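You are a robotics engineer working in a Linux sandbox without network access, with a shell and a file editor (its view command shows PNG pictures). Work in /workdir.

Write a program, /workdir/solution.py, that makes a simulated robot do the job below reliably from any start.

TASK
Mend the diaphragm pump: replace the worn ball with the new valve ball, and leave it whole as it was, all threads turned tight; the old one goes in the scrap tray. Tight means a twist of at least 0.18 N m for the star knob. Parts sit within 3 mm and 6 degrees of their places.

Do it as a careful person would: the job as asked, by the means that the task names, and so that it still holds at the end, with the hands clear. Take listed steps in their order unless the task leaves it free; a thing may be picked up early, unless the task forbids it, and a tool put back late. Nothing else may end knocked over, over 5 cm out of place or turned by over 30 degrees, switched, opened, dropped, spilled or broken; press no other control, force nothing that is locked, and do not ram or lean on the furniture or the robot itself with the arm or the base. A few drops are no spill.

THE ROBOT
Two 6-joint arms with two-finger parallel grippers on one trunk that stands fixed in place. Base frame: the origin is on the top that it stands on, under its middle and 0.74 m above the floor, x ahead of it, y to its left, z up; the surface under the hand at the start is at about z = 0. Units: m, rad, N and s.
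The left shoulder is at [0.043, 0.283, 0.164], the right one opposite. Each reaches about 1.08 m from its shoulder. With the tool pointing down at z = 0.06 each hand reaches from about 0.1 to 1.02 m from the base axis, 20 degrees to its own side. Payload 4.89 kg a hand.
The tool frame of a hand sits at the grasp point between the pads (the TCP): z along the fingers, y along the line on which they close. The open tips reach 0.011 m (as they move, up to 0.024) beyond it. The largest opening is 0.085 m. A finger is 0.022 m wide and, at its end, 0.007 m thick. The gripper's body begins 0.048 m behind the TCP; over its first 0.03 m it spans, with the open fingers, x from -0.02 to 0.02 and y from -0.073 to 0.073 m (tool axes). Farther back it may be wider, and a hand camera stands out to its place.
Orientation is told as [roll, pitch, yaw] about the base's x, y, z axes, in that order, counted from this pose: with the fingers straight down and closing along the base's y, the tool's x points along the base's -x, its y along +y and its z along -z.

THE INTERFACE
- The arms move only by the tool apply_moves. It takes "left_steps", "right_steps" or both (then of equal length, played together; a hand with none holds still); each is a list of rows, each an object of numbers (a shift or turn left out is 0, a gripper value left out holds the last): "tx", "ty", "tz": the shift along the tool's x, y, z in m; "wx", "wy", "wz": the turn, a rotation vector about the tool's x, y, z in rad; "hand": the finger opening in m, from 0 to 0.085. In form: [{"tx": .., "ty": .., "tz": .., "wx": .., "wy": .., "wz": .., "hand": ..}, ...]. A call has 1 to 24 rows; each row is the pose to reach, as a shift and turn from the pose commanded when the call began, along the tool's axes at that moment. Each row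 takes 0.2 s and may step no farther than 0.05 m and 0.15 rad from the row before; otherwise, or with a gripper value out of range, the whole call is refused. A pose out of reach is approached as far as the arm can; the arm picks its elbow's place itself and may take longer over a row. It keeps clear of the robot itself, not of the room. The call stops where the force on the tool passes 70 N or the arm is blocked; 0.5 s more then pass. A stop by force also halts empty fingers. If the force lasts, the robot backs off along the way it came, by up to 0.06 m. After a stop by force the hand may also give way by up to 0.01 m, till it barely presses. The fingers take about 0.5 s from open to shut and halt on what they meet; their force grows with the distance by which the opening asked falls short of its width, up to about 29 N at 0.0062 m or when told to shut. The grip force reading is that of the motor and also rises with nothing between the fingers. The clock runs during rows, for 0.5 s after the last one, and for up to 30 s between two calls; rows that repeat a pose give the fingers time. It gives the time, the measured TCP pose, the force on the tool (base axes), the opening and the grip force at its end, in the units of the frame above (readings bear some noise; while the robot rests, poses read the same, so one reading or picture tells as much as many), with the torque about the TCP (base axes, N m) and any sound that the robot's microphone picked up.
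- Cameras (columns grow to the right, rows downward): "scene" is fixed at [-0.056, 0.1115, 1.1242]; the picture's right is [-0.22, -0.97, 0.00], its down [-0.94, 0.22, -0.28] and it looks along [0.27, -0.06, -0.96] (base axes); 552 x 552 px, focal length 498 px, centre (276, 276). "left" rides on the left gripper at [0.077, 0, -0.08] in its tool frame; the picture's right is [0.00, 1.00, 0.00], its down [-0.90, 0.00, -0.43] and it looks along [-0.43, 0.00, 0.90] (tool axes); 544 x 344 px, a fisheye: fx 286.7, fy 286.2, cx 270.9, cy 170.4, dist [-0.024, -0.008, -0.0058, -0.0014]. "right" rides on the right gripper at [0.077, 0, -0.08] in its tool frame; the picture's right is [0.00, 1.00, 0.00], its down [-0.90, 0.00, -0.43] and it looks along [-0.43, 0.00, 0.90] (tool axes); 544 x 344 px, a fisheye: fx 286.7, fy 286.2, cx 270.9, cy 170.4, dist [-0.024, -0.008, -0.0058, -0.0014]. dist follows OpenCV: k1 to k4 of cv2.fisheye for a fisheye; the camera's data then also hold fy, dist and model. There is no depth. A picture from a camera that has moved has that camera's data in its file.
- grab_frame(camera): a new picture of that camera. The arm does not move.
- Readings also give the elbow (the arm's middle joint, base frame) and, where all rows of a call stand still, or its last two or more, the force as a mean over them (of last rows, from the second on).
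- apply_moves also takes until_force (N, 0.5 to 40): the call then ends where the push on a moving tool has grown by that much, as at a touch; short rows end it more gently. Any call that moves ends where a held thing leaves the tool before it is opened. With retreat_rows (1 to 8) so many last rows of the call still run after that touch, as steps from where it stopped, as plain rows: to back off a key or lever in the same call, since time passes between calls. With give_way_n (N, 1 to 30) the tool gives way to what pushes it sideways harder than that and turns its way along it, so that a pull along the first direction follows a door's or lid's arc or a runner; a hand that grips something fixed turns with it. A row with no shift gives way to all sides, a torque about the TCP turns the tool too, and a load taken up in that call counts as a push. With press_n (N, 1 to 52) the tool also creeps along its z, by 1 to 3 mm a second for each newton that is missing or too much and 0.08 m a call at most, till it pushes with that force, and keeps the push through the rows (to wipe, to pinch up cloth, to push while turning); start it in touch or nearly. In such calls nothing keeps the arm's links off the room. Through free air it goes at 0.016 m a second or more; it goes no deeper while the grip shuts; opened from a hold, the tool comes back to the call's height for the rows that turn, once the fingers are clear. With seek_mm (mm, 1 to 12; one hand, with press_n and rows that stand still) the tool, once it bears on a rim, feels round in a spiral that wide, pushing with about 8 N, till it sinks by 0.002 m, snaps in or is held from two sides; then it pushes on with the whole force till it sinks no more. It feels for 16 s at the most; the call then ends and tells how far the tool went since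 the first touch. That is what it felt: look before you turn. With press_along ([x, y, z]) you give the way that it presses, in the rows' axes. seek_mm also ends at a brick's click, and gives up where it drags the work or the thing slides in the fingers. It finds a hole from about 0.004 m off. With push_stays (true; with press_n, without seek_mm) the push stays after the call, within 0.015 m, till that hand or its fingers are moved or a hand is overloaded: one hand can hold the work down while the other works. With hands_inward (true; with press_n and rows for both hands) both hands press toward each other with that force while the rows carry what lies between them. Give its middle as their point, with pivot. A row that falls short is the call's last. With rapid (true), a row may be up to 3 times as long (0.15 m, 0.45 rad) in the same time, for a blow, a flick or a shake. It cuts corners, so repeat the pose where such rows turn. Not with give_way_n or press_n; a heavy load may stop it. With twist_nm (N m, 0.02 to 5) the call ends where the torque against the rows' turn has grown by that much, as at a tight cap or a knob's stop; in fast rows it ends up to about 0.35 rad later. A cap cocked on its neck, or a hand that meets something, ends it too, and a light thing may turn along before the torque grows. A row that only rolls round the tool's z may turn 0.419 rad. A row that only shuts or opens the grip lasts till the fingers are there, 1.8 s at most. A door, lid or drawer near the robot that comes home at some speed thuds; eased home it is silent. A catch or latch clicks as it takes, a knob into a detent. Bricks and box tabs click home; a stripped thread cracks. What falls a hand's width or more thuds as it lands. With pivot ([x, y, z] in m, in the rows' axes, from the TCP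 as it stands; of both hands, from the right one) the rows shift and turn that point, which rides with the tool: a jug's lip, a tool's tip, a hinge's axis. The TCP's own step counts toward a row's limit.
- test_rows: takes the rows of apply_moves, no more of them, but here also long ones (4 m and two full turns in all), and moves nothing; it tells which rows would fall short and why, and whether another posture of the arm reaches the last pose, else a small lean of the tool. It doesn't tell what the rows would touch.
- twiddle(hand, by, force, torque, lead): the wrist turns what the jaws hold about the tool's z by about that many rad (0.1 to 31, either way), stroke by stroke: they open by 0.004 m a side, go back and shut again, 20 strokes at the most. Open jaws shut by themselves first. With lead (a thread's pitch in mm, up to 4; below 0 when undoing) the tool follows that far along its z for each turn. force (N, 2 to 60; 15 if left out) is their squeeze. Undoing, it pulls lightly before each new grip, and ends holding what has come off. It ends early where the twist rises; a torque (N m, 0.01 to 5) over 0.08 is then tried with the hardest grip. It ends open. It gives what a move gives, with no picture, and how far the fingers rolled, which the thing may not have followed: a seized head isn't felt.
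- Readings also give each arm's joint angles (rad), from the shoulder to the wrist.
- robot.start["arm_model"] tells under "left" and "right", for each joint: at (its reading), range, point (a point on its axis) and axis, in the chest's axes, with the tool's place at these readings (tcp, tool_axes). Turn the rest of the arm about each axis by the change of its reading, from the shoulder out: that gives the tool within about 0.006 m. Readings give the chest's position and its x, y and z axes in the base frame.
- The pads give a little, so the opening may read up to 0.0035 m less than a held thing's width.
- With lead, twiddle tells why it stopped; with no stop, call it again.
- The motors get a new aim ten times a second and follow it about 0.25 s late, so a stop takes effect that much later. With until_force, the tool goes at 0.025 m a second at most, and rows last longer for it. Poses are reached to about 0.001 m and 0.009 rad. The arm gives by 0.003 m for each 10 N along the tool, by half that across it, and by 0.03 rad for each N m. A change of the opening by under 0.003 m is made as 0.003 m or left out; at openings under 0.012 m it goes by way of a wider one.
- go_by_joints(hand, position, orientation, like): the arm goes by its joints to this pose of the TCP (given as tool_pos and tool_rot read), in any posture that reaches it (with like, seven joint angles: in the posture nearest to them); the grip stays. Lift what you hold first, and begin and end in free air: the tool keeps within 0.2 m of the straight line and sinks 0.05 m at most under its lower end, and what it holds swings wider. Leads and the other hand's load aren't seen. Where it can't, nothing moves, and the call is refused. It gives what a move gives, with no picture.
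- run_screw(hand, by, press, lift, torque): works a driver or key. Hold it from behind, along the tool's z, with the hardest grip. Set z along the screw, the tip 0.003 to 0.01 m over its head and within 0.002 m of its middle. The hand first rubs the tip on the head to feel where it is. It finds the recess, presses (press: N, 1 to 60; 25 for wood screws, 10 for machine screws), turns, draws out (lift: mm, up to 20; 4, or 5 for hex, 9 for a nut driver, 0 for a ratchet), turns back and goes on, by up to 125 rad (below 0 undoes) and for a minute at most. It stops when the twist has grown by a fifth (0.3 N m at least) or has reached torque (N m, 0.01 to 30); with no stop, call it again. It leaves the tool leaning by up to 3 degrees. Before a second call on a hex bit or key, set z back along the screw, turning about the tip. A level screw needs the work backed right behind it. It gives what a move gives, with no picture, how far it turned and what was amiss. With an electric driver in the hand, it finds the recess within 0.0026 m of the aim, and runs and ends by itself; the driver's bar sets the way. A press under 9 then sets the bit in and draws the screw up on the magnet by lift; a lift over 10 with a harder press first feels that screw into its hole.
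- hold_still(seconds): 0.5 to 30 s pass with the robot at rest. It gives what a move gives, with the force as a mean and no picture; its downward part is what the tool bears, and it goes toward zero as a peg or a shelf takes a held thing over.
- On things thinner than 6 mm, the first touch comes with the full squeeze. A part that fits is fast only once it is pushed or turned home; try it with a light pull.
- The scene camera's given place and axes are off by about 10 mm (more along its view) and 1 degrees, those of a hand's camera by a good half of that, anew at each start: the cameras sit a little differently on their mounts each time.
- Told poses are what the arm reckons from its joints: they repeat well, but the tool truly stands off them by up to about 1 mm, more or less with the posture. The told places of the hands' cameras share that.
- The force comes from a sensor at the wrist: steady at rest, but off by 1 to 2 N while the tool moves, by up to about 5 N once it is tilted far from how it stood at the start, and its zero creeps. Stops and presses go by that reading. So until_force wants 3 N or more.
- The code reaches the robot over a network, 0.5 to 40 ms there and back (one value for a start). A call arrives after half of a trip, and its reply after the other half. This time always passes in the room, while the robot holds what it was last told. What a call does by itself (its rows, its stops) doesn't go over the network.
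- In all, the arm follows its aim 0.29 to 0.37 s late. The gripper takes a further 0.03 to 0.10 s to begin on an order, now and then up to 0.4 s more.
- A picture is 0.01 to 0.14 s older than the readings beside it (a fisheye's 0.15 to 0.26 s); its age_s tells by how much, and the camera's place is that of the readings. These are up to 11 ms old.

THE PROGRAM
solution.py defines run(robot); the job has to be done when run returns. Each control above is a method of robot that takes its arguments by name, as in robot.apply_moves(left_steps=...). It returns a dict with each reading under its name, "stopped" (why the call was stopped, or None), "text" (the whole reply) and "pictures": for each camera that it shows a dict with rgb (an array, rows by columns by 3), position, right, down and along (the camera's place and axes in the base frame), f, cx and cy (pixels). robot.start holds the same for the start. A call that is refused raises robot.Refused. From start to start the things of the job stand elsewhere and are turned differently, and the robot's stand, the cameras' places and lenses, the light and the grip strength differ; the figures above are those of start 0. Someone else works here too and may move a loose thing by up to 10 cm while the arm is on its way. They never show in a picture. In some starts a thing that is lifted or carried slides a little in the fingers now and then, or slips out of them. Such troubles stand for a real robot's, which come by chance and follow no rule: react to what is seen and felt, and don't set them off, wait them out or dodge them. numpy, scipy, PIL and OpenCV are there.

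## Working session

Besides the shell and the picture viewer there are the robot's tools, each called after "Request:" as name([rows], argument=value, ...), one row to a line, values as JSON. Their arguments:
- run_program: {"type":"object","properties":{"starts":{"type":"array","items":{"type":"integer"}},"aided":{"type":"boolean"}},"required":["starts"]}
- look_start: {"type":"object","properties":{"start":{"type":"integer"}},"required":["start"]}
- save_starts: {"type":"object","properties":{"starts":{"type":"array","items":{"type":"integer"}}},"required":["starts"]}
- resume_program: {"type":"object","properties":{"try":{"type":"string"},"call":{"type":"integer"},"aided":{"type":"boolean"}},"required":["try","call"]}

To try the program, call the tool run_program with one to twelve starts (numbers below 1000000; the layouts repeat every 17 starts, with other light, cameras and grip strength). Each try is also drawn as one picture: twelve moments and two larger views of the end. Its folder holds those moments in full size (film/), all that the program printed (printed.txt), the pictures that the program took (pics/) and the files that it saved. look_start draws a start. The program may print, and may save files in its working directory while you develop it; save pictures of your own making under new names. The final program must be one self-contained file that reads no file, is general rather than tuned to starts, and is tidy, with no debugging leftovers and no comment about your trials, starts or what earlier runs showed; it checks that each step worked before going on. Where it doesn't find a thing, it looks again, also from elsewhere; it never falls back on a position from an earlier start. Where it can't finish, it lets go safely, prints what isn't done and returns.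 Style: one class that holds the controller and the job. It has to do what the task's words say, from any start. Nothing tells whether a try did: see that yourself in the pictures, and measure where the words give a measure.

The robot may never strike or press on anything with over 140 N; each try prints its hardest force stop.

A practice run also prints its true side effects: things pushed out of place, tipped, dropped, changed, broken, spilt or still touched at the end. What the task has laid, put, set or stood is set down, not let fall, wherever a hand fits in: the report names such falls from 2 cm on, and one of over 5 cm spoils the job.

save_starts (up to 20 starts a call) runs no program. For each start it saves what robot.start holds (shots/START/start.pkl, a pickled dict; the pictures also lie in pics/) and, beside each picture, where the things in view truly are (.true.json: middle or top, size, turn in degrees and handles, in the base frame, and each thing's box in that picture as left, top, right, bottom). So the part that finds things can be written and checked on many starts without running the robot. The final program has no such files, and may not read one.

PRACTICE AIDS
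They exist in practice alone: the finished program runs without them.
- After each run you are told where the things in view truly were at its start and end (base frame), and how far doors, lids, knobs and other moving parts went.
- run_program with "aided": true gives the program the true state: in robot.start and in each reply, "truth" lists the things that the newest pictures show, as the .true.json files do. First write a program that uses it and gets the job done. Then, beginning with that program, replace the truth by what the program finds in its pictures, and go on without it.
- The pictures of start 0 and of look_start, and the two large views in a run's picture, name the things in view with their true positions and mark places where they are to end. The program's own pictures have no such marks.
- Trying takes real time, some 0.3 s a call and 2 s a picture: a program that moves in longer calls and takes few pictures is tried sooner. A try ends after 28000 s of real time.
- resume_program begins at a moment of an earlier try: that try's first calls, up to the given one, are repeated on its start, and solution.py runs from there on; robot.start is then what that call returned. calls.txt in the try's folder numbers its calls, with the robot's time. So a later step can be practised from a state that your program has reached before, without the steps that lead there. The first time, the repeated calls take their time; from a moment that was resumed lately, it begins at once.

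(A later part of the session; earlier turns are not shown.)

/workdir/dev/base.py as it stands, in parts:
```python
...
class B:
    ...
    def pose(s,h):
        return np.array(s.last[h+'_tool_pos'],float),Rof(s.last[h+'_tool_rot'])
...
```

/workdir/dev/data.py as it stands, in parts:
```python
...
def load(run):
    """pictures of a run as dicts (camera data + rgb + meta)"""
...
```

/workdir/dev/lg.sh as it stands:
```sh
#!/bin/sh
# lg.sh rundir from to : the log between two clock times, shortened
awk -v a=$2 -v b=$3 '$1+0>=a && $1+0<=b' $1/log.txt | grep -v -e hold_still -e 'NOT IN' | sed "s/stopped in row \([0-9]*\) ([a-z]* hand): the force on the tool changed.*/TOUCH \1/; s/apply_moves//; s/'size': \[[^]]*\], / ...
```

Request:
run_program(starts=[1,2,4,5,6,7,8,9,11,12,13,15], aided=true)

```text
start 1: the program ran to its end; ended at 1267 s after 866 calls; force stops 5, the hardest at 84 N; side effects: none; picture: runs/017_start1/film.png
truly, at the start (base frame, m): valve ball middle [0.255, 0.09, 0.013], turned -129.0 degrees; outlet manifold middle [0.165, 0.05, 0.149], turned -90.0 degrees; star knob middle [0.165, 0.147, 0.167], turned -90.0 degrees; star knob middle [0.165, -0.049, 0.167], turned -90.0 degrees; scrap tray top [0.26, -0.21, 0.004], turned -90.0 degrees; leaflet middle [0.402, 0.121, 0.133], turned -92.0 degrees
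truly, at the end (base frame, m): outlet manifold middle [0.165, 0.05, 0.149], turned -90.0 degrees; star knob middle [0.165, 0.149, 0.167], turned 110.0 degrees; star knob middle [-0.037, -0.092, 0.017], turned -17.0 degrees; worn ball middle [0.259, -0.212, 0.017], turned -90.0 degrees; scrap tray top [0.26, -0.21, 0.004], turned -90.0 degrees
(0.4, -1.0), (0.4, -1.0)]
551 NOT FOUND second knob [(0.32, 0.5), (0.32, 0.5), (0.31, 0.5)]
568 NOT FOUND second knob [(0.41, -1.0), (0.38, -1.0), (0.37, 0.5)]
593 NOT FOUND second knob [(0.31, 0.5), (0.31, 0.5), (0.29, 0.5)]
612 FOUND second knob [0.074, -0.483, 0.0] err [110.6, -391.4, -6.0] yaw -9.7 tilt 0/90 [(0.64, 1.0), (0.58, 0.5)]
627 SEARCH manifold [0.165, 0.05, 0.122] []
975 HOVER second knob left held None None
975 SEARCH second knob [0.074, -0.483, 0.0] []
985 NOT FOUND second knob [(0.41, 1.0), (0.4, 1.0), (0.39, 0.5)]
1004 NOT FOUND second knob [(0.39, 0.5), (0.38, 0.5), (0.37, 0.5)]
1024 NOT FOUND second knob [(0.34, 0.5), (0.33, 0.5), (0.33, 0.5)]
1040 FOUND second knob [0.161, -0.277, 0.008] err [186.6, -181.5, -0.6] yaw 3.8 tilt 62/90 [(0.66, 0.5), (0.38, -1.0)]
1058 NOT FOUND second knob [(0.47, -1.0), (0.43, -1.0), (0.43, -1.0)]
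1074 NOT FOUND second knob [(0.29, 0.5), (0.27, -1.0), (0.26, 0.5)]
1092 NOT FOUND second knob [(0.35, -1.0), (0.34, -1.0), (0.33, -1.0)]
1109 NOT FOUND second knob [(0.42, -1.0), (0.38, -1.0), (0.36, -1.0)]
1127 FOUND second knob [0.15, -0.27, 0.022] err [185.6, -177.5, -6.0] yaw 15.9 tilt 180/90 [(0.61, 0.5), (0.56, -1.0)]
1144 NOT FOUND second knob [(0.34, -1.0), (0.31, -1.0), (0.29, -1.0)]
1161 NOT FOUND second knob [(0.37, -1.0), (0.36, 0.5), (0.33, 0.4)]
1180 NOT FOUND second knob [(0.43, 0.6), (0.39, 0.4), (0.38, 0.5)]
1196 NOT FOUND second knob [(0.51, 0.4), (0.47, 0.5), (0.45, 0.5)]
1215 NOT FOUND second knob [(0.43, 0.5), (0.39, 1.0), (0.38, -1.0)]
1233 NOT FOUND second knob [(0.47, 0.5), (0.46, 0.5), (0.43, 0.5)]
1240 STOP stopped in row 19 (right hand): the force on the tool passed its limit at 84 N (the readings are from after th [0.64, -0.468, 0.326, -1.918, 0.004]
1241 STOP stopped in row 3 (right hand): the force on the tool passed its limit at 82 N (the readings are from after the [0.642, -0.468, 0.326, -1.922, 0.003]
1249 STOP stopped in row 3 (right hand): the force on the tool passed its limit at 84 N (the readings are from after the [0.657, -0.499, 0.247, 0.081, -0.079]
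1257 STOP stopped in row 2 (right hand): the force on the tool passed its limit at 81 N (the readings are from after the [0.654, -0.5, 0.25, 2.172, 0.019]
Gave up: row 1 steps farther than a row can; nothing moved. Not done: screw the second knob tight
1260 STOP stopped in row 4 (right hand): the force on the tool passed its limit at 74 N (the readings are from after the [0.644, -0.498, 0.298, 2.154, 0.029]
END 1267 cpu 143

start 2: the program ran to its end; ended at 780 s after 562 calls; force stops 0; side effects: none; picture: runs/017_start2/film.png
truly, at the start (base frame, m): valve ball middle [0.071, -0.13, 0.013], turned -61.0 degrees; outlet manifold middle [0.165, 0.05, 0.149], turned -90.0 degrees; star knob middle [0.165, 0.147, 0.167], turned -90.0 degrees; star knob middle [0.165, -0.049, 0.167], turned -90.0 degrees; scrap tray top [0.26, -0.21, 0.004], turned -90.0 degrees; leaflet middle [0.517, 0.139, 0.133], turned -83.0 degrees
truly, at the end (base frame, m): outlet manifold middle [0.165, 0.05, 0.149], turned -90.0 degrees; star knob middle [0.166, 0.147, 0.167], turned -51.0 degrees; star knob middle [0.166, -0.048, 0.167], turned -2.0 degrees; worn ball middle [0.259, -0.213, 0.017], turned -91.0 degrees; scrap tray top [0.26, -0.21, 0.004], turned -90.0 degrees; leaflet middle [0.517, 0.139, 0.133], turned -83.0 degrees
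The pump is mended.
END 780 cpu 32

start 4: the program ran to its end; ended at 828 s after 612 calls; force stops 0; side effects: none; picture: runs/017_start4/film.png
truly, at the start (base frame, m): valve ball middle [0.051, -0.067, 0.013], turned -44.0 degrees; outlet manifold middle [0.165, 0.05, 0.149], turned -90.0 degrees; star knob middle [0.165, 0.147, 0.167], turned -90.0 degrees; star knob middle [0.165, -0.049, 0.167], turned -90.0 degrees; scrap tray top [0.227, -0.18, 0.004], turned 93.0 degrees; leaflet middle [0.487, -0.021, 0.133], turned -79.0 degrees; diaphragms carton middle [0.63, 0.58, 0.025], turned -85.0 degrees
truly, at the end (base frame, m): outlet manifold middle [0.165, 0.049, 0.149], turned -90.0 degrees; star knob middle [0.165, 0.147, 0.167], turned -68.0 degrees; star knob middle [0.166, -0.048, 0.167], turned -6.0 degrees; worn ball middle [0.228, -0.182, 0.017], turned -86.0 degrees; scrap tray top [0.227, -0.18, 0.004], turned 93.0 degrees
74 NOT FOUND new ball [(0.58, 1.0), (0.58, 1.0), (0.51, 1.0)]
74 SEARCH new ball [0.0, 0.0, 0.0] [(0.46, 1.0)]
98 NOT FOUND new ball [(0.5, 1.0), (0.5, 1.0), (0.41, 1.0)]
111 NOT FOUND new ball [(0.49, 1.0), (0.47, 1.0), (0.46, 1.0)]
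The pump is mended.
END 828 cpu 33

start 5: the program ran to its end; ended at 783 s after 581 calls; force stops 0; side effects: none; picture: runs/017_start5/film.png
truly, at the start (base frame, m): valve ball middle [0.04, 0.095, 0.013], turned -82.0 degrees; outlet manifold middle [0.165, 0.05, 0.149], turned -90.0 degrees; star knob middle [0.165, 0.147, 0.167], turned -90.0 degrees; star knob middle [0.165, -0.049, 0.167], turned -90.0 degrees; scrap tray top [0.26, -0.21, 0.004], turned -90.0 degrees; leaflet middle [0.523, 0.042, 0.133], turned -79.0 degrees; scrap tray middle [0.26, -0.21, 0.014], turned -90.0 degrees
truly, at the end (base frame, m): outlet manifold middle [0.165, 0.05, 0.149], turned -90.0 degrees; star knob middle [0.164, 0.148, 0.167], turned 159.0 degrees; star knob middle [0.165, -0.047, 0.167], turned 106.0 degrees; worn ball middle [0.265, -0.208, 0.017], turned -90.0 degrees; scrap tray top [0.26, -0.21, 0.004], turned -90.0 degrees
The pump is mended.
END 783 cpu 30

start 6: the program ran to its end; ended at 772 s after 561 calls; force stops 0; side effects: none; picture: runs/017_start6/film.png
truly, at the start (base frame, m): valve ball middle [0.047, -0.181, 0.013], turned 46.0 degrees; outlet manifold middle [0.165, 0.05, 0.149], turned -90.0 degrees; star knob middle [0.165, 0.147, 0.167], turned -90.0 degrees; star knob middle [0.165, -0.049, 0.167], turned -90.0 degrees; scrap tray top [0.26, -0.21, 0.004], turned -90.0 degrees; leaflet middle [0.522, 0.187, 0.133], turned -90.0 degrees; valve seats carton middle [0.63, -0.48, 0.025], turned -93.0 degrees; scrap tray middle [0.26, -0.21, 0.014], turned -90.0 degrees
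truly, at the end (base frame, m): outlet manifold middle [0.165, 0.049, 0.149], turned -90.0 degrees; star knob middle [0.165, 0.147, 0.167], turned -57.0 degrees; star knob middle [0.166, -0.048, 0.167], turned 1.0 degrees; worn ball middle [0.261, -0.212, 0.017], turned -90.0 degrees; scrap tray top [0.26, -0.21, 0.004], turned -90.0 degrees; leaflet middle [0.522, 0.187, 0.133], turned -90.0 degrees
The pump is mended.
END 772 cpu 27

start 7: the program ran to its end; ended at 940 s after 704 calls; force stops 0; side effects: none; picture: runs/017_start7/film.png
truly, at the start (base frame, m): valve ball middle [0.255, -0.1, 0.013], turned 118.0 degrees; outlet manifold middle [0.165, 0.05, 0.149], turned -90.0 degrees; star knob middle [0.165, 0.147, 0.167], turned -90.0 degrees; star knob middle [0.165, -0.049, 0.167], turned -90.0 degrees; scrap tray top [0.26, -0.21, 0.004], turned -90.0 degrees; leaflet middle [0.522, -0.026, 0.133], turned -76.0 degrees; scrap tray middle [0.26, -0.21, 0.014], turned -90.0 degrees
truly, at the end (base frame, m): outlet manifold middle [0.165, 0.051, 0.149], turned 90.0 degrees; star knob middle [0.165, 0.149, 0.167], turned 114.0 degrees; star knob middle [0.165, -0.049, 0.167], turned -126.0 degrees; worn ball middle [0.26, -0.212, 0.017], turned -91.0 degrees; scrap tray top [0.26, -0.21, 0.004], turned -90.0 degrees
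349 STOP stopped in row 6 (left hand): the held thing left the tool; the commanded pose is now the measured one [0.165, 0.05, 0.238, -1.564, -0.002]
the manifold slipped out
349 SEARCH manifold [0.165, 0.05, 0.182] []
383 STOP stopped in row 21 (left hand): the held thing left the tool; the commanded pose is now the measured one [0.307, 0.125, 0.117, 1.574, -0.0]
the manifold slipped out
383 SEARCH manifold [0.306, 0.126, 0.06] []
396 FOUND manifold [0.297, 0.129, 0.021] err [2.9, 0.9, 0.2] yaw -0.0 tilt 90/90 [(0.49, -0.0), (0.35, 0.1)]
508 SEARCH manifold [0.297, 0.129, 0.021] [(-0.83, 0.0)]
522 NOT FOUND manifold [(0.39, -0.0), (0.39, 0.0), (0.39, -0.1)]
537 FOUND manifold [0.339, 0.183, 0.021] err [3.1, 2.6, 0.2] yaw -0.5 tilt 90/90 [(0.64, -0.0), (0.46, 0.1)]
552 FOUND manifold [0.34, 0.181, 0.021] err [3.7, 0.9, 0.2] yaw -0.4 tilt 90/90 [(0.51, 0.0), (0.5, -0.1)]
572 AGAIN manifold [0.338, 0.181, 0.021] err [2.3, 0.9, 0.2] yaw -0.2 tilt 90/90 [(0.45, 0.0)]
580 HOVER manifold left held manifold None
580 PUT manifold False manifold
603 SEARCH manifold [0.324, -0.054, 0.012] [(-0.18, 0.8)]
672 SEARCH manifold [0.165, 0.05, 0.122] []
The pump is mended.
END 940 cpu 46

start 8: the program ran to its end; ended at 774 s after 557 calls; force stops 0; side effects: none; picture: runs/017_start8/film.png
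truly, at the start (base frame, m): valve ball middle [0.253, 0.045, 0.013], turned 154.0 degrees; outlet manifold middle [0.135, -0.05, 0.149], turned 90.0 degrees; star knob middle [0.135, -0.147, 0.167], turned 90.0 degrees; star knob middle [0.135, 0.049, 0.167], turned 90.0 degrees; scrap tray top [0.04, 0.21, 0.004], turned 90.0 degrees
truly, at the end (base frame, m): outlet manifold middle [0.135, -0.05, 0.149], turned 90.0 degrees; star knob middle [0.135, -0.147, 0.167], turned 50.0 degrees; star knob middle [0.135, 0.049, 0.167], turned 78.0 degrees; worn ball middle [0.039, 0.207, 0.017], turned 30.0 degrees; scrap tray top [0.04, 0.21, 0.004], turned 90.0 degrees
The pump is mended.
END 774 cpu 31

start 9: the program ran to its end; ended at 1013 s after 700 calls; force stops 39, the hardest at 124 N; side effects: dp knob1 on the floor; picture: runs/017_start9/film.png
truly, at the start (base frame, m): valve ball middle [0.337, 0.041, 0.013], turned -111.0 degrees; outlet manifold middle [0.165, 0.05, 0.149], turned -90.0 degrees; star knob middle [0.165, 0.147, 0.167], turned -90.0 degrees; star knob middle [0.165, -0.049, 0.167], turned -90.0 degrees; scrap tray top [0.26, -0.21, 0.004], turned -90.0 degrees; leaflet middle [0.49, 0.089, 0.133], turned -90.0 degrees
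truly, at the end (base frame, m): valve ball middle [0.337, 0.041, 0.013], turned -111.0 degrees; outlet manifold middle [0.165, 0.05, 0.149], turned -90.0 degrees; star knob middle [0.033, 0.146, 0.014], turned -18.0 degrees; star knob middle [-0.245, -0.544, -0.723], turned 93.0 degrees; scrap tray top [0.26, -0.21, 0.004], turned -90.0 degrees
0.645, 0.03, 0.254, 1.775, -0.077]
959 STOP stopped in row 7 (right hand): the force on the tool passed its limit at 78 N (the readings are from after the [0.636, 0.06, 0.277, 2.246, -0.04]
960 STOP stopped in row 3 (right hand): the force on the tool passed its limit at 78 N (the readings are from after the [0.63, 0.028, 0.272, 2.406, 0.056]
961 STOP stopped in row 3 (right hand): the force on the tool passed its limit at 96 N (the readings are from after the [0.633, 0.021, 0.267, 2.476, 0.133]
963 STOP stopped in row 5 (right hand): the force on the tool passed its limit at 80 N (the readings are from after the [0.629, 0.015, 0.32, 2.552, 0.106]
964 STOP stopped in row 3 (right hand): the force on the tool passed its limit at 106 N (the readings are from after th [0.633, 0.01, 0.315, 2.585, 0.188]
965 STOP stopped in row 3 (right hand): the force on the tool passed its limit at 87 N (the readings are from after the [0.636, 0.012, 0.32, 2.558, 0.176]
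967 FOUND second knob [0.662, 0.569, 0.0] err [628.6, 423.5, -3.0] yaw -30.5 tilt 0/56 [(0.51, 1.0), (0.47, 0.5)]
982 STOP stopped in row 19 (left hand): the force on the tool passed its limit at 84 N (the readings are from after the [0.652, 0.564, 0.407, 1.808, -0.023]
983 STOP stopped in row 2 (left hand): the force on the tool passed its limit at 103 N (the readings are from after the [0.651, 0.563, 0.408, 1.815, -0.014]
984 STOP stopped in row 4 (left hand): the force on the tool passed its limit at 70 N (the readings are from after the  [0.648, 0.599, 0.412, 1.783, -0.03]
993 STOP stopped in row 2 (left hand): the force on the tool passed its limit at 116 N (the readings are from after the [0.66, 0.574, 0.248, -0.205, -0.131]
994 STOP stopped in row 3 (left hand): the force on the tool passed its limit at 70 N (the readings are from after the  [0.657, 0.615, 0.254, -0.259, -0.061]
1003 STOP stopped in row 3 (left hand): the force on the tool passed its limit at 96 N (the readings are from after the  [0.65, 0.575, 0.25, -2.126, 0.031]
Gave up: row 1 steps farther than a row can; nothing moved. Not done: take off the second knob; take off the manifold; tell the worn ball from the sound one; put the worn ball in the scrap tray; put the new ball in its seat; put the manifold back; screw the first knob tight; screw the second knob tight
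1007 STOP stopped in row 6 (left hand): the force on the tool passed its limit at 70 N (the readings are from after the  [0.644, 0.573, 0.355, -2.147, 0.028]
END 1013 cpu 137

start 11: the program ran to its end; ended at 1262 s after 717 calls; force stops 0; side effects: pressed on dp bench with the arm or base; picture: runs/017_start11/film.png
truly, at the start (base frame, m): valve ball middle [0.228, 0.175, 0.013], turned 155.0 degrees; outlet manifold middle [0.135, -0.05, 0.149], turned 90.0 degrees; star knob middle [0.135, -0.147, 0.167], turned 90.0 degrees; star knob middle [0.135, 0.049, 0.167], turned 90.0 degrees; scrap tray top [0.04, 0.21, 0.004], turned 90.0 degrees
truly, at the end (base frame, m): outlet manifold middle [0.135, -0.05, 0.149], turned 90.0 degrees; star knob middle [0.135, -0.147, 0.167], turned 60.0 degrees; star knob middle [0.134, 0.048, 0.167], turned -169.0 degrees; worn ball middle [0.042, 0.211, 0.017], turned 135.0 degrees; scrap tray top [0.04, 0.21, 0.004], turned 90.0 degrees
r arm on something outside); the commanded pose is now  [0.101, 0.172, 0.307, -0.981, -0.49]
753 STOP stopped in row 1 (left hand): the arm was blocked (upper arm on something outside); the commanded pose is now  [0.101, 0.172, 0.307, -0.981, -0.49]
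763 STOP stopped in row 1 (left hand): the arm was blocked (upper arm on something outside); the commanded pose is now  [0.101, 0.172, 0.307, -0.983, -0.491]
778 STOP stopped in row 1 (left hand): the arm was blocked (upper arm on something outside); the commanded pose is now  [0.101, 0.172, 0.307, -0.983, -0.491]
810 STOP stopped in row 1 (left hand): the arm was blocked (upper arm on something outside); the commanded pose is now  [0.101, 0.172, 0.307, -0.983, -0.491]
825 STOP stopped in row 1 (left hand): the arm was blocked (upper arm on something outside); the commanded pose is now  [0.101, 0.172, 0.307, -0.983, -0.491]
837 STOP stopped in row 1 (left hand): the arm was blocked (upper arm on something outside); the commanded pose is now  [0.101, 0.172, 0.307, -0.983, -0.491]
851 STOP stopped in row 1 (left hand): the arm was blocked (upper arm on something outside); the commanded pose is now  [0.101, 0.172, 0.307, -0.983, -0.491]
865 STOP stopped in row 1 (left hand): the arm was blocked (upper arm on something outside); the commanded pose is now  [0.101, 0.172, 0.307, -0.983, -0.491]
891 STOP stopped in row 2 (left hand): the arm was blocked (upper arm on something outside); the commanded pose is now  [0.101, 0.172, 0.307, -0.98, -0.49]
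892 STOP stopped in row 2 (left hand): the arm was blocked (upper arm on something outside); the commanded pose is now  [0.1, 0.172, 0.307, -0.995, -0.487]
894 STOP stopped in row 2 (left hand): the arm was blocked (upper arm on something outside); the commanded pose is now  [0.1, 0.172, 0.307, -1.005, -0.487]
926 STOP stopped in row 7 (left hand): the held thing left the tool; the commanded pose is now the measured one [0.254, 0.021, 0.164, -0.712, -0.0]
the first knob slipped out
926 SEARCH first knob [0.254, 0.021, 0.135] []
942 FOUND first knob [0.293, -0.087, 0.008] err [0.7, -2.6, 2.4] yaw 2.0 tilt 62/56 [(0.97, 0.5), (0.38, -1.0)]
968 FOUND first knob [0.293, -0.087, 0.008] err [1.4, -2.3, 2.4] yaw 2.5 tilt 62/56 [(0.99, 0.5), (0.54, -1.0)]
978 AGAIN first knob [0.293, -0.083, 0.008] err [0.8, 1.9, 2.4] yaw -0.3 tilt 62/56 [(1.0, 0.5)]
980 AGAIN first knob [0.293, -0.083, 0.008] err [0.8, 1.9, 2.4] yaw 0.1 tilt 62/56 [(0.98, 0.5)]
The pump is mended.
END 1262 cpu 53

start 12: the program ran to its end; ended at 758 s after 569 calls; force stops 0; side effects: none; picture: runs/017_start12/film.png
truly, at the start (base frame, m): valve ball middle [0.251, 0.079, 0.013], turned 27.0 degrees; outlet manifold middle [0.165, 0.05, 0.149], turned -90.0 degrees; star knob middle [0.165, 0.147, 0.167], turned -90.0 degrees; star knob middle [0.165, -0.049, 0.167], turned -90.0 degrees; scrap tray top [0.26, -0.21, 0.004], turned -90.0 degrees; leaflet middle [0.424, 0.146, 0.133], turned -78.0 degrees
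truly, at the end (base frame, m): outlet manifold middle [0.165, 0.05, 0.149], turned -90.0 degrees; star knob middle [0.165, 0.147, 0.167], turned -129.0 degrees; star knob middle [0.165, -0.049, 0.167], turned -111.0 degrees; worn ball middle [0.262, -0.213, 0.017], turned -90.0 degrees; scrap tray top [0.26, -0.21, 0.004], turned -90.0 degrees; leaflet middle [0.424, 0.146, 0.133], turned -78.0 degrees
The pump is mended.
END 758 cpu 31

start 13: the program ran to its end; ended at 794 s after 563 calls; force stops 0; side effects: none; picture: runs/017_start13/film.png
truly, at the start (base frame, m): valve ball middle [0.068, -0.143, 0.013], turned -35.0 degrees; outlet manifold middle [0.165, 0.05, 0.149], turned -90.0 degrees; star knob middle [0.165, 0.147, 0.167], turned -90.0 degrees; star knob middle [0.165, -0.049, 0.167], turned -90.0 degrees; scrap tray top [0.26, -0.21, 0.004], turned -90.0 degrees; leaflet middle [0.461, 0.079, 0.133], turned -89.0 degrees; valve seats carton middle [0.63, -0.48, 0.025], turned -93.0 degrees
truly, at the end (base frame, m): outlet manifold middle [0.165, 0.049, 0.149], turned -90.0 degrees; star knob middle [0.164, 0.148, 0.167], turned 145.0 degrees; star knob middle [0.166, -0.048, 0.167], turned 2.0 degrees; worn ball middle [0.264, -0.212, 0.017], turned -90.0 degrees; scrap tray top [0.26, -0.21, 0.004], turned -90.0 degrees
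The pump is mended.
END 794 cpu 31

start 15: the program ran to its end; ended at 1866 s after 833 calls; force stops 0; side effects: none; picture: runs/017_start15/film.png
truly, at the start (base frame, m): valve ball middle [0.257, -0.148, 0.013], turned -97.0 degrees; outlet manifold middle [0.135, -0.05, 0.149], turned 90.0 degrees; star knob middle [0.135, -0.147, 0.167], turned 90.0 degrees; star knob middle [0.135, 0.049, 0.167], turned 90.0 degrees; scrap tray top [0.04, 0.21, 0.004], turned 90.0 degrees
truly, at the end (base frame, m): outlet manifold middle [0.135, -0.05, 0.149], turned 91.0 degrees; star knob middle [-0.108, -0.011, 0.011], turned -174.0 degrees; star knob middle [0.136, 0.048, 0.167], turned 3.0 degrees; worn ball middle [0.041, 0.208, 0.017], turned 135.0 degrees; scrap tray top [0.04, 0.21, 0.004], turned 90.0 degrees
 FOUND second knob [-0.107, -0.01, 0.022] err [0.5, 0.7, 0.0] yaw -35.3 tilt 180/180 [(0.94, -1.0), (0.71, 0.5)]
1232 HOVER second knob left held None None
1232 SEARCH second knob [-0.107, -0.01, 0.022] []
1275 FOUND second knob [-0.107, -0.01, 0.022] err [0.2, 1.1, 0.0] yaw 34.3 tilt 180/180 [(0.94, -1.0), (0.74, 1.0)]
1288 HOVER second knob left held None None
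1288 SEARCH second knob [-0.107, -0.01, 0.022] []
1336 FOUND second knob [-0.107, -0.01, 0.022] err [0.4, 0.9, 0.0] yaw -34.9 tilt 180/180 [(0.97, -1.0), (0.74, 0.5)]
1348 HOVER second knob left held None None
1348 SEARCH second knob [-0.107, -0.01, 0.022] []
1392 FOUND second knob [-0.107, -0.01, 0.022] err [0.3, 0.7, 0.0] yaw -34.4 tilt 180/180 [(0.92, -1.0), (0.69, 1.0)]
1404 HOVER second knob left held None None
1404 SEARCH second knob [-0.107, -0.01, 0.022] []
1449 FOUND second knob [-0.107, -0.01, 0.022] err [0.4, 0.8, 0.0] yaw -34.5 tilt 180/180 [(0.96, -1.0), (0.71, 1.0)]
1461 HOVER second knob left held None None
1461 SEARCH second knob [-0.107, -0.01, 0.022] []
1506 FOUND second knob [-0.107, -0.01, 0.022] err [0.3, 1.0, 0.0] yaw -34.9 tilt 180/180 [(0.95, -1.0), (0.73, 0.5)]
1518 HOVER second knob left held None None
1518 SEARCH second knob [-0.107, -0.01, 0.022] []
1564 FOUND second knob [-0.107, -0.01, 0.022] err [0.3, 1.2, 0.0] yaw 31.6 tilt 180/180 [(0.96, -1.0), (0.73, 1.0)]
1577 HOVER second knob left held None None
1577 SEARCH second knob [-0.107, -0.01, 0.022] []
1623 FOUND second knob [-0.107, -0.01, 0.022] err [0.3, 0.8, 0.0] yaw -35.2 tilt 180/180 [(0.94, -1.0), (0.73, 1.0)]
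1635 HOVER second knob left held None None
1635 SEARCH second knob [-0.107, -0.01, 0.022] []
1680 FOUND second knob [-0.106, -0.009, 0.022] err [0.6, 1.5, 0.0] yaw 31.6 tilt 180/180 [(0.94, -1.0), (0.74, 1.0)]
1693 HOVER second knob left held None None
1693 SEARCH second knob [-0.106, -0.009, 0.022] []
1740 FOUND second knob [-0.107, -0.01, 0.022] err [0.4, 0.8, 0.0] yaw -35.2 tilt 180/180 [(0.96, -1.0), (0.73, 1.0)]
1753 HOVER second knob left held None None
1753 SEARCH second knob [-0.107, -0.01, 0.022] []
1797 FOUND second knob [-0.107, -0.01, 0.022] err [0.4, 0.9, 0.0] yaw 34.7 tilt 180/180 [(0.95, -1.0), (0.67, 0.5)]
1809 HOVER second knob left held None None
1809 SEARCH second knob [-0.107, -0.01, 0.022] []
1852 FOUND second knob [-0.107, -0.01, 0.022] err [0.3, 1.0, 0.0] yaw 34.7 tilt 180/180 [(0.94, -1.0), (0.71, 1.0)]
Gave up: too many tries. Not done: screw the second knob tight
END 1866 cpu 724
```

```bash
cd /workdir; cat > dev/ev.sh <<'EOF'
#!/bin/sh
# ev.sh rundir from to : events only
awk -v a=$2 -v b=$3 '$1+0>=a && $1+0<=b' $1/log.txt | grep -v -e apply_moves -e hold_still -e LOOK -e 'NOT IN' -e twiddle | sed "s/; the commanded pose.* \[/ [/; s/(the readings are.* \[/[/; s/  */ /g" | cut -c1-${4:-170}
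EOF
chmod +x dev/ev.sh; for s in 1 7 9 11 15; do echo == $s; grep -n "left the tool" runs/017_start$s/log.txt | grep STOP | sed "s/; the commanded pose.* \[/ [/"; done; dev/ev.sh runs/017_start1 70 520; echo; dev/ev.sh runs/017_start9 70 420
```

```text
== 1
193: 326.5 STOP stopped in row 23 (right hand): the held thing left the tool [0.036, -0.126, 0.093, 2.513, 0.002]
== 7
213: 349.2 STOP stopped in row 6 (left hand): the held thing left the tool [0.165, 0.05, 0.238, -1.564, -0.002]
238: 382.7 STOP stopped in row 21 (left hand): the held thing left the tool [0.307, 0.125, 0.117, 1.574, -0.0]
== 9
115: 195.6 STOP stopped in row 8 (left hand): the held thing left the tool [0.069, 0.131, 0.102, -0.389, 0.003]
199: 333.4 STOP stopped in row 10 (right hand): the held thing left the tool [0.101, -0.086, 0.186, 2.99, -0.002]
== 11
448: 925.7 STOP stopped in row 7 (left hand): the held thing left the tool [0.254, 0.021, 0.164, -0.712, -0.0]
== 15
203: 327.6 STOP stopped in row 8 (right hand): the held thing left the tool [0.068, -0.146, 0.201, 2.983, 0.005]
 74.9 FOUND leaflet [0.401, 0.122, 0.0] err [-0.7, 1.5, -0.5] yaw -0.2 tilt 0/0 [(0.87, 1.0)]
 74.9 FOUND rest [0.14, -0.204, 0.0] err [-0.4, 0.8, 0.0] yaw 0.1 tilt 0/0 [(0.92, 1.0)]
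 74.9 FOUND first knob [0.165, 0.148, 0.155] err [-0.4, -0.0, -1.1] yaw -0.1 tilt 0/0 [(0.81, 1.0)]
 74.9 FOUND second knob [0.165, -0.047, 0.155] err [-0.4, 0.7, -0.8] yaw -0.5 tilt 0/0 [(0.62, 1.0)]
 74.9 FOUND tray [0.258, -0.212, 0.0] err [-1.7, -2.2, 0.0] yaw -0.2 tilt 0/None [(0.96, 1.0)]
 74.9 FOUND new ball [0.255, 0.091, 0.013] err [0.1, 1.0, -0.4] yaw 0.0 tilt 0/0 [(1.0, 1.0)]
 74.9 SURVEYED {'right': [0.1651, 0.05, 0.0], 'left': [0.1644, 0.0509, 0.0]}
 74.9 STEP take_off ('first knob',)
 74.9 CPU 9.8 ['take', 'take', 'hover', 'hover', 'jaws', 'send']
 90.7 HOVER first knob left held None [0.165, 0.148, 0.184, -1.572, 0.0]
 91.7 AGAIN first knob [0.165, 0.148, 0.155] err [-0.4, -0.0, -1.1] yaw -0.1 tilt 0/0 [(0.58, 1.0)]
 184.5 TAKE first knob True 
 194.4 HOVER first knob left held first knob [0.036, 0.126, 0.029, -1.256, -0.0]
 204.1 AGAIN first knob [0.035, 0.127, 0.0] err [-1.0, 1.0, 0.0] yaw -0.7 tilt 0/0 [(0.78, 1.0)]
 204.1 PUT first knob True None
 204.1 STEP take_off ('second knob',)
 215.9 HOVER second knob right held None [0.165, -0.048, 0.184, 1.564, 0.0]
 216.9 AGAIN second knob [0.165, -0.048, 0.155] err [0.4, -0.2, -0.8] yaw -0.4 tilt 0/0 [(0.28, 1.0)]
 320.6 TAKE second knob True 
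 326.5 STOP stopped in row 23 (right hand): the held thing left the tool [0.036, -0.126, 0.093, 2.513, 0.002]
 326.5 SEARCH second knob [0.036, -0.127, 0.064] []
 342.3 NOT FOUND second knob [(0.36, 0.5), (0.36, -1.0), (0.35, 0.5)]
 342.3 CPU 3.1 ['search', 'look_round', '<genexpr>', 'travel', 'follow', 'send']
 359.4 NOT FOUND second knob [(0.35, 0.5), (0.35, 0.5), (0.33, 0.5)]
 359.4 CPU 3.3 ['search', 'look_round', '<genexpr>', 'travel', 'follow', 'send']
 376.3 NOT FOUND second knob [(0.34, 0.5), (0.34, 0.5), (0.34, 0.5)]
 376.3 CPU 3.1 ['search', 'look_round', '<genexpr>', 'travel', 'follow', 'send']
 393.2 NOT FOUND second knob [(0.53, 0.4), (0.49, 0.5), (0.48, 0.5)]
 393.2 CPU 4.2 ['search', 'look_round', '<genexpr>', 'travel', 'follow', 'send']
 413.6 NOT FOUND second knob [(0.34, -1.0), (0.32, 0.5), (0.32, 0.5)]
 413.6 CPU 3.0 ['search', 'look_round', '<genexpr>', 'travel', 'follow', 'send']
 432.1 NOT FOUND second knob [(0.3, 0.5), (0.29, 0.5), (0.28, 0.5)]
 432.1 CPU 2.9 ['look_round', 'use', 'withdraw', 'travel', 'follow', 'send']
 459.0 FOUND second knob [0.603, -0.434, 0.008] err [639.1, -330.6, -0.6] yaw 1.5 tilt 62/90 [(0.8, 0.5), (0.77, -1.0)]
 459.0 CPU 3.2 ['look_round', 'use', 'withdraw', 'travel', 'follow', 'send']
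 488.5 FOUND second knob [0.067, -0.379, 0.008] err [115.0, -293.3, -0.6] yaw 22.9 tilt 62/90 [(0.59, 1.0), (0.59, 0.5)]
 488.5 CPU 3.4 ['search', 'look_round', '<genexpr>', 'travel', 'follow', 'send']
 508.1 NOT FOUND second knob [(0.46, 1.0), (0.43, 0.4), (0.43, -1.0)]
 508.1 CPU 3.3 ['search', 'look_round', '<genexpr>', 'travel', 'follow', 'send']

 75.4 FOUND leaflet [0.493, 0.089, 0.0] err [2.9, 0.1, -0.5] yaw -0.4 tilt 0/0 [(0.93, 1.0)]
 75.4 FOUND rest [0.141, -0.205, 0.0] err [0.7, 0.4, 0.0] yaw 0.0 tilt 0/0 [(0.93, 1.0)]
 75.4 FOUND first knob [0.166, 0.148, 0.155] err [0.9, -0.4, -0.7] yaw 0.6 tilt 0/0 [(0.74, 1.0)]
 75.4 FOUND second knob [0.166, -0.048, 0.156] err [1.4, 0.1, -0.4] yaw 0.3 tilt 0/0 [(0.62, 1.0)]
 75.4 FOUND tray [0.261, -0.212, 0.0] err [1.4, -2.3, 0.0] yaw -0.1 tilt 0/None [(0.94, 1.0)]
 75.4 FOUND new ball [0.339, 0.041, 0.013] err [2.4, -0.4, -0.4] yaw 0.0 tilt 0/0 [(1.0, 1.0)]
 75.4 SURVEYED {'right': [0.1652, 0.0503, 0.0], 'left': [0.1668, 0.0498, 0.0]}
 75.4 STEP take_off ('first knob',)
 75.4 CPU 9.7 ['take', 'take', 'hover', 'hover', 'jaws', 'send']
 91.1 HOVER first knob left held None [0.166, 0.148, 0.184, -1.56, 0.0]
 92.1 AGAIN first knob [0.166, 0.148, 0.155] err [0.9, -0.4, -0.7] yaw 0.6 tilt 0/0 [(0.57, 1.0)]
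 187.2 TAKE first knob True 
 195.6 STOP stopped in row 8 (left hand): the held thing left the tool [0.069, 0.131, 0.102, -0.389, 0.003]
 195.6 SEARCH first knob [0.069, 0.131, 0.073] []
 210.9 FOUND first knob [0.032, 0.136, 0.008] err [1.6, 1.6, 2.4] yaw -10.4 tilt 62/56 [(0.96, 0.6), (0.87, 0.5)]
 210.9 STEP take_off ('second knob',)
 210.9 CPU 2.1 ['hover', 'use', 'withdraw', 'travel', 'follow', 'send']
 227.8 HOVER second knob right held None [0.165, -0.047, 0.185, -1.564, 0.0]
 228.8 AGAIN second knob [0.165, -0.047, 0.156] err [-0.1, 0.6, -0.4] yaw 0.4 tilt 0/0 [(0.54, 1.0)]
 330.2 TAKE second knob True 
 333.4 STOP stopped in row 10 (right hand): the held thing left the tool [0.101, -0.086, 0.186, 2.99, -0.002]
 333.4 SEARCH second knob [0.101, -0.086, 0.157] []
 347.6 NOT FOUND second knob [(0.37, 0.6), (0.34, -1.0), (0.33, 0.5)]
 347.6 CPU 2.8 ['search', 'look_round', '<genexpr>', 'travel', 'follow', 'send']
 363.9 NOT FOUND second knob [(0.31, 0.5), (0.29, 1.0), (0.27, 0.5)]
 363.9 CPU 3.1 ['search', 'look_round', '<genexpr>', 'travel', 'follow', 'send']
 380.5 FOUND second knob [0.246, 0.175, 0.008] err [218.1, 40.3, 2.4] yaw -20.1 tilt 62/56 [(0.51, 0.5), (0.5, 0.4)]
 380.5 CPU 3.6 ['look_round', 'use', 'withdraw', 'travel', 'follow', 'send']
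 404.5 FOUND second knob [0.153, -0.239, 0.008] err [121.3, -396.8, 2.4] yaw -32.0 tilt 62/56 [(0.59, 0.5), (0.41, 1.0)]
 404.5 CPU 3.4 ['look_round', 'use', 'withdraw', 'travel', 'follow', 'send']
```

```bash
cd /workdir; dev/ev.sh runs/017_start11 70 1270 | uniq -f 1 | head -90; echo; dev/ev.sh runs/017_start15 200 900 | grep -E -A4 "left the tool" | head -40
```

```text
 74.5 FOUND leaflet [-0.202, -0.112, 0.0] err [-0.6, -0.0, -0.5] yaw 0.1 tilt 0/0 [(0.56, 1.0)]
 74.5 FOUND rest [0.161, 0.203, 0.0] err [1.4, -1.8, 0.0] yaw -0.0 tilt 0/0 [(0.94, 1.0)]
 74.5 FOUND first knob [0.136, 0.047, 0.155] err [0.7, -1.1, -1.4] yaw -0.1 tilt 0/0 [(0.69, 1.0)]
 74.5 FOUND second knob [0.135, -0.149, 0.154] err [0.2, -0.9, -1.6] yaw 0.1 tilt 0/0 [(0.81, 1.0)]
 74.5 FOUND tray [0.041, 0.211, 0.0] err [1.4, 1.3, 0.0] yaw -0.1 tilt 0/None [(0.96, 1.0)]
 74.5 FOUND new ball [0.229, 0.174, 0.013] err [1.2, -1.3, -0.4] yaw 0.0 tilt 0/0 [(1.0, 1.0)]
 74.5 SURVEYED {'right': [0.1358, -0.0507, 0.0], 'left': [0.1351, -0.0516, 0.0]}
 74.5 STEP take_off ('first knob',)
 74.5 CPU 9.6 ['take', 'take', 'hover', 'hover', 'jaws', 'send']
 90.2 HOVER first knob left held None [0.136, 0.047, 0.184, -1.573, 0.0]
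 91.2 AGAIN first knob [0.136, 0.047, 0.155] err [0.7, -1.1, -1.4] yaw -0.1 tilt 0/0 [(0.29, 1.0)]
 194.1 TAKE first knob True 
 204.3 HOVER first knob left held first knob [-0.09, 0.162, 0.029, -1.258, -0.0]
 215.9 AGAIN first knob [-0.09, 0.161, 0.0] err [-0.2, 0.3, 0.0] yaw -0.5 tilt 0/0 [(0.69, 1.0)]
 215.9 PUT first knob True None
 215.9 STEP take_off ('second knob',)
 228.5 HOVER second knob right held None [0.136, -0.148, 0.183, -1.568, 0.0]
 229.5 AGAIN second knob [0.136, -0.148, 0.154] err [1.0, -0.1, -1.6] yaw 0.2 tilt 0/0 [(0.76, 1.0)]
 335.2 TAKE second knob True 
 340.6 HOVER second knob right held second knob [0.0, -0.144, 0.029, 2.512, -0.0]
 350.5 AGAIN second knob [0.001, -0.144, 0.0] err [1.0, -0.9, 0.0] yaw 0.9 tilt 0/0 [(0.89, 1.0)]
 350.5 PUT second knob True None
 350.5 STEP take_off ('manifold',)
 353.9 HOVER manifold right held None [0.136, -0.051, 0.178, 1.571, 0.0]
 354.9 AGAIN manifold [0.136, -0.051, 0.122] err [0.8, -0.7, 0.0] yaw 0.0 tilt 0/0 []
 362.9 TAKE manifold True 
 367.7 HOVER manifold right held manifold [0.27, -0.054, 0.056, 1.571, -0.0]
 377.5 AGAIN manifold [0.27, -0.054, 0.0] err [1.0, 0.2, 0.0] yaw 0.2 tilt 0/0 [(0.75, 1.0)]
 377.5 PUT manifold True None
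 377.5 STEP find_balls ()
 394.4 FOUND worn ball [0.136, -0.001, 0.133] err [0.8, -0.7, 0.0] yaw -0.0 tilt 0/0 []
 394.4 FOUND sound ball [0.136, -0.101, 0.133] err [0.8, -0.7, 0.0] yaw -0.0 tilt 0/0 []
 394.4 STEP scrap ()
 400.0 CPU 2.3 ['take', 'hover', 'hover', 'travel', 'follow', 'send']
 406.9 HOVER worn ball left held None [0.135, -0.002, 0.151, 0.653, 0.0]
 407.9 AGAIN worn ball [0.135, -0.002, 0.133] err [0.2, -1.6, 0.0] yaw 0.0 tilt 0/0 []
 415.3 TAKE worn ball True 
 421.0 HOVER worn ball left held worn ball [0.041, 0.207, 0.034, 1.422, -0.262]
 422.0 AGAIN tray [0.041, 0.209, 0.0] err [1.1, -0.6, 0.0] yaw -0.2 tilt 0/None [(0.98, 1.0)]
 431.9 AGAIN worn ball [0.042, 0.21, 0.016] err [0.4, -0.7, -0.5] yaw 0.0 tilt 0/15 [(1.0, 1.0)]
 431.9 PUT worn ball True None
 431.9 STEP fill_seats ()
 436.4 HOVER new ball left held None [0.229, 0.174, 0.031, 0.262, 0.0]
 437.4 AGAIN new ball [0.229, 0.174, 0.013] err [0.7, -1.0, -0.4] yaw 0.0 tilt 0/0 [(1.0, 1.0)]
 444.8 TAKE new ball True 
 450.4 HOVER new ball left held new ball [0.135, -0.002, 0.151, 0.784, 0.0]
 459.6 AGAIN new ball [0.135, -0.002, 0.133] err [0.2, -1.6, 0.0] yaw 0.0 tilt 0/16 []
 459.6 PUT new ball True None
 459.6 STEP close_pump ()
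 473.0 FOUND new ball [0.135, -0.002, 0.133] err [0.2, -1.6, 0.0] yaw 0.0 tilt 0/16 []
 473.0 FOUND sound ball [0.135, -0.102, 0.133] err [0.1, -1.6, 0.0] yaw 0.0 tilt 0/0 []
 473.0 STEP fill_seats ()
 487.0 HOVER manifold right held None [0.27, -0.054, 0.056, -1.567, 0.0]
 488.0 AGAIN manifold [0.27, -0.055, 0.0] err [0.7, -0.8, 0.0] yaw 0.2 tilt 0/0 [(0.62, 1.0)]
 496.1 TAKE manifold True 
 500.7 HOVER manifold right held manifold [0.136, -0.051, 0.178, -1.571, -0.0]
 515.3 AGAIN manifold [0.136, -0.051, 0.122] err [0.8, -0.7, 0.0] yaw 0.0 tilt 0/0 []
 515.3 PUT manifold True None
 515.3 HOVER manifold right held None [0.136, -0.051, 0.178, -1.571, 0.0]
 523.5 STEP screw_on ('first knob',)
 535.4 HOVER first knob left held None [-0.09, 0.161, 0.029, -1.318, 0.0]
 536.4 AGAIN first knob [-0.089, 0.161, 0.0] err [-0.1, 0.0, 0.0] yaw -0.4 tilt 0/0 [(0.66, 1.0)]
 545.1 TAKE first knob False BALKED
 552.9 HOVER first knob left held None [-0.089, 0.161, 0.029, -4.458, 0.0]
 554.0 SEARCH first knob [-0.089, 0.161, 0.0] [(-1.0, 1.0)]
 568.4 FOUND first knob [-0.045, 0.249, 0.0] err [0.1, -1.5, 0.0] yaw -1.5 tilt 0/0 [(0.99, 1.0), (0.88, 0.5)]
 568.4 TAKE first knob False 
 568.4 CPU 3.8 ['take', 'hover', 'hover', 'travel', 'follow', 'send']
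 575.0 HOVER first knob left held None [-0.051, 0.25, 0.027, -0.044, -0.524]
 576.0 AGAIN first knob [-0.045, 0.25, 0.0] err [0.3, -0.5, 0.0] yaw -0.2 tilt 0/0 [(0.78, 1.0)]
 584.9 TAKE first knob True 
 596.5 STOP stopped in row 20 (left hand): the arm was blocked (upper arm on something outside) [0.102, 0.171, 0.313, -0.995, -0.51]
 597.8 STOP stopped in row 2 (left hand): the arm was blocked (upper arm on something outside) [0.102, 0.171, 0.314, -0.972, -0.512]
 600.0 STOP stopped in row 1 (left hand): the arm was blocked (upper arm on something outside) [0.102, 0.172, 0.311, -0.978, -0.501]
 601.5 STOP stopped in row 2 (left hand): the arm was blocked (upper arm on something outside) [0.1, 0.171, 0.31, -0.99, -0.496]
 617.5 STOP stopped in row 1 (left hand): the arm was blocked (upper arm on something outside) [0.101, 0.172, 0.307, -0.981, -0.49]
 763.3 STOP stopped in row 1 (left hand): the arm was blocked (upper arm on something outside) [0.101, 0.172, 0.307, -0.983, -0.491]
 890.7 STOP stopped in row 2 (left hand): the arm was blocked (upper arm on something outside) [0.101, 0.172, 0.307, -0.98, -0.49]
 891.7 STOP stopped in row 2 (left hand): the arm was blocked (upper arm on something outside) [0.1, 0.172, 0.307, -0.995, -0.487]
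 894.0 STOP stopped in row 2 (left hand): the arm was blocked (upper arm on something outside) [0.1, 0.172, 0.307, -1.005, -0.487]
 901.7 HOVER first knob left held first knob [0.268, 0.024, 0.027, -1.258, -0.524]
 911.4 AGAIN first knob [0.27, 0.018, 0.0] err [0.4, -0.2, 0.0] yaw 1.4 tilt 0/0 [(0.97, 1.0)]
 911.4 PUT first knob True None
 914.3 HOVER first knob left held None [0.27, 0.018, 0.029, -0.621, 0.0]
 915.4 AGAIN first knob [0.27, 0.018, 0.0] err [-0.0, -0.3, 0.0] yaw 0.3 tilt 0/0 [(0.88, 1.0)]
 923.6 TAKE first knob True 
 925.7 STOP stopped in row 7 (left hand): the held thing left the tool [0.254, 0.021, 0.164, -0.712, -0.0]
 925.7 SEARCH first knob [0.254, 0.021, 0.135] []
 942.1 FOUND first knob [0.293, -0.087, 0.008] err [0.7, -2.6, 2.4] yaw 2.0 tilt 62/56 [(0.97, 0.5), (0.38, -1.0)]
 942.1 CPU 2.8 ['look_round', 'use', 'withdraw', 'travel', 'follow', 'send']

 327.6 STOP stopped in row 8 (right hand): the held thing left the tool [0.068, -0.146, 0.201, 2.983, 0.005]
 327.6 SEARCH second knob [0.068, -0.146, 0.172] []
 341.8 FOUND second knob [-0.107, -0.01, 0.022] err [0.2, -0.1, 0.0] yaw -31.4 tilt 180/180 [(0.89, -1.0), (0.68, 0.5)]
 341.8 CPU 14.2 ['search', 'look_round', '<genexpr>', 'travel', 'follow', 'send']
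 358.6 CPU 14.9 ['search', 'look_round', '<genexpr>', 'travel', 'follow', 'send']
```

```bash
cd /workdir; dev/lg.sh runs/017_start11 575 602 200; ls runs/017_start11 runs/017_start11/film; grep -n "" runs/017_start11/calls.txt | sed -n '395,400p' | cut -c1-300; python3 - <<'EOF'
import pickle,numpy as np
np.set_printoptions(suppress=True,precision=4,linewidth=200)
st=pickle.load(open('/workdir/shots/11/start.pkl','rb'))
for k,v in st['arm_model']['left'].items(): print(k,np.array(v))
M=pickle.load(open('/workdir/runs/017_start11/meta.pkl','rb'))
for m in M:
    if 550<m['clock']<930: print(m['clock'],m['read']['left_joint angles'],m['read']['left_elbow'],m['read']['left_tool_pos'])
EOF
```

```text
 575.0 10 {} left [-0.0806, 0.2516, 0.0796, -0.046, -0.527] w 0.0473 F [-0.3, -0.1, 0.9] T [0.07, 0.08, 0.02] 
 575.0 HOVER first knob left held None [-0.051, 0.25, 0.027, -0.044, -0.524]
 576.0 LOOK 36 take/look_again/look_again first knob
 576.0 AGAIN first knob [-0.045, 0.25, 0.0] err [0.3, -0.5, 0.0] yaw -0.2 tilt 0/0 [(0.78, 1.0)]
 577.4 3 {} left [-0.0683, 0.2499, 0.0577, -0.019, -0.525] w 0.0473 F [-0.5, 0.0, 1.3] T [0.05, 0.1, -0.01] 
 578.2 1 {} left [-0.0684, 0.2512, 0.0576, -0.019, -0.525] w 0.0473 F [-1.0, -0.1, 0.8] T [0.07, 0.0, 0.01] 
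 581.3 12 {'until_force': 4} left [-0.0514, 0.2506, 0.0272, -0.0265, -0.527] w 0.0473 F [-0.3, -0.2, 0.3] T [0.08, 0.03, 0.01] 
 583.0 1 {} left [-0.0514, 0.2507, 0.0273, -0.0265, -0.527] w 0.0343 F [-0.6, -0.2, 0.4] T [0.08, -0.03, 0.02] 
 584.9 6 {} left [-0.0808, 0.2511, 0.0793, -0.0245, -0.525] w 0.0343 F [-0.5, 0.1, -0.4] T [0.04, -0.03, -0.01] 
 584.9 TAKE first knob True 
 591.2 24 {} left [-0.1466, 0.2359, 0.3173, -0.2375, -0.524] w 0.0343 F [-1.4, 0.0, 0.8] T [0.08, -0.04, 0.03] 
 596.5 24 {} left [0.1017, 0.1714, 0.3129, -0.9949, -0.51] w 0.0343 F [-1.8, -0.2, 0.3] T [0.05, -0.13, 0.09] stopped in row 20 (left hand): the arm was blocked (upper arm on something outside); the c
 596.5 STOP stopped in row 20 (left hand): the arm was blocked (upper arm on something outside); the commanded pose is now [0.102, 0.171, 0.313, -0.995, -0.51]
 597.8 24 {} left [0.1022, 0.171, 0.3141, -0.9724, -0.512] w 0.0343 F [-1.7, 0.0, 0.4] T [0.01, -0.15, 0.09] stopped in row 2 (left hand): the arm was blocked (upper arm on something outside); the com
 597.8 STOP stopped in row 2 (left hand): the arm was blocked (upper arm on something outside); the commanded pose is now [0.102, 0.171, 0.314, -0.972, -0.512]
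 600.0 24 {} left [0.1021, 0.1715, 0.3112, -0.9782, -0.501] w 0.0343 F [-1.4, -0.3, 0.7] T [0.1, -0.1, 0.11] stopped in row 1 (left hand): the arm was blocked (upper arm on something outside); the com
 600.0 STOP stopped in row 1 (left hand): the arm was blocked (upper arm on something outside); the commanded pose is now [0.102, 0.172, 0.311, -0.978, -0.501]
 601.5 24 {} left [0.1005, 0.1712, 0.3102, -0.9897, -0.496] w 0.0343 F [-0.8, 0.0, 0.9] T [0.07, -0.03, 0.07] stopped in row 2 (left hand): the arm was blocked (upper arm on something outside); the co
 601.5 STOP stopped in row 2 (left hand): the arm was blocked (upper arm on something outside); the commanded pose is now [0.1, 0.171, 0.31, -0.99, -0.496]
runs/017_start11:
calls.txt
film
film.png
log.txt
meta.pkl
pics
printed.txt
solution.py

runs/017_start11/film:
00_0s.png
01_41s.png
02_91s.png
03_129s.png
04_185s.png
05_293s.png
06_409s.png
07_639s.png
08_761s.png
09_900s.png
10_1125s.png
11_1262s.png
395:395 824.0 s test_rows
396:396 825.0 s apply_moves
397:397 835.2 s test_rows
398:398 837.3 s apply_moves
399:399 849.5 s test_rows
400:400 851.1 s apply_moves
at [-0.0009 -0.144   0.0002  1.5036  1.36    1.5692 -0.0019]
range [[-2.9671  2.9671]
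 [-1.6581  1.9548]
 [ 0.      0.    ]
 [ 0.0349  2.8623]
 [-1.1519  4.7648]
 [-2.9671  2.9671]
 [-3.0543  3.0543]]
point [[ 0.06    0.42    0.    ]
 [ 0.0601  0.282   0.    ]
 [ 0.0601  0.282   0.    ]
 [-0.001   0.4129  0.4206]
 [ 0.3823  0.4133  0.5028]
 [ 0.3824  0.2863  0.5028]
 [ 0.4825  0.2862  0.4029]]
axis [[ 0.      0.     -1.    ]
 [-0.0009  1.      0.    ]
 [ 0.      0.      0.    ]
 [-0.0009  1.      0.    ]
 [ 0.0009 -1.      0.    ]
 [ 1.      0.0009  0.0004]
 [-0.0004  0.0015  1.    ]]
slides [False False False False False False False]
tcp [0.4825 0.286  0.2608]
tool_axes [[-1.      0.0011 -0.0004]
 [ 0.0011  1.     -0.0015]
 [ 0.0004 -0.0015 -1.    ]]
554.0 [1.628, -0.361, 0.0, 2.56, 2.199, 1.569, -2.829] [0.0619, 0.57, 0.5621] [-0.0891, 0.1609, 0.0894]
557.5 [1.634, -0.553, 0.0, 2.21, 1.66, 1.574, -2.555] [0.0668, 0.643, 0.526] [-0.0899, 0.161, 0.2499]
562.9 [1.634, -0.55, 0.0, 2.208, 1.656, 1.573, -0.463] [0.067, 0.642, 0.5259] [-0.0899, 0.1608, 0.2498]
568.4 [1.634, -0.55, 0.0, 2.208, 1.656, 1.574, 1.634] [0.067, 0.642, 0.5259] [-0.0898, 0.1607, 0.2503]
576.0 [2.135, -0.274, 0.0, 2.559, 2.004, 2.021, 2.152] [0.116, 0.5209, 0.573] [-0.0807, 0.2515, 0.0797]
911.4 [0.539, -0.042, 0.005, 2.665, 3.039, 1.236, -0.646] [0.041, 0.4229, 0.589] [0.2591, 0.052, 0.0791]
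915.4 [0.789, 0.089, 0.005, 2.192, 2.276, 1.571, 0.171] [0.0811, 0.3879, 0.5869] [0.2703, 0.0177, 0.0894]
```

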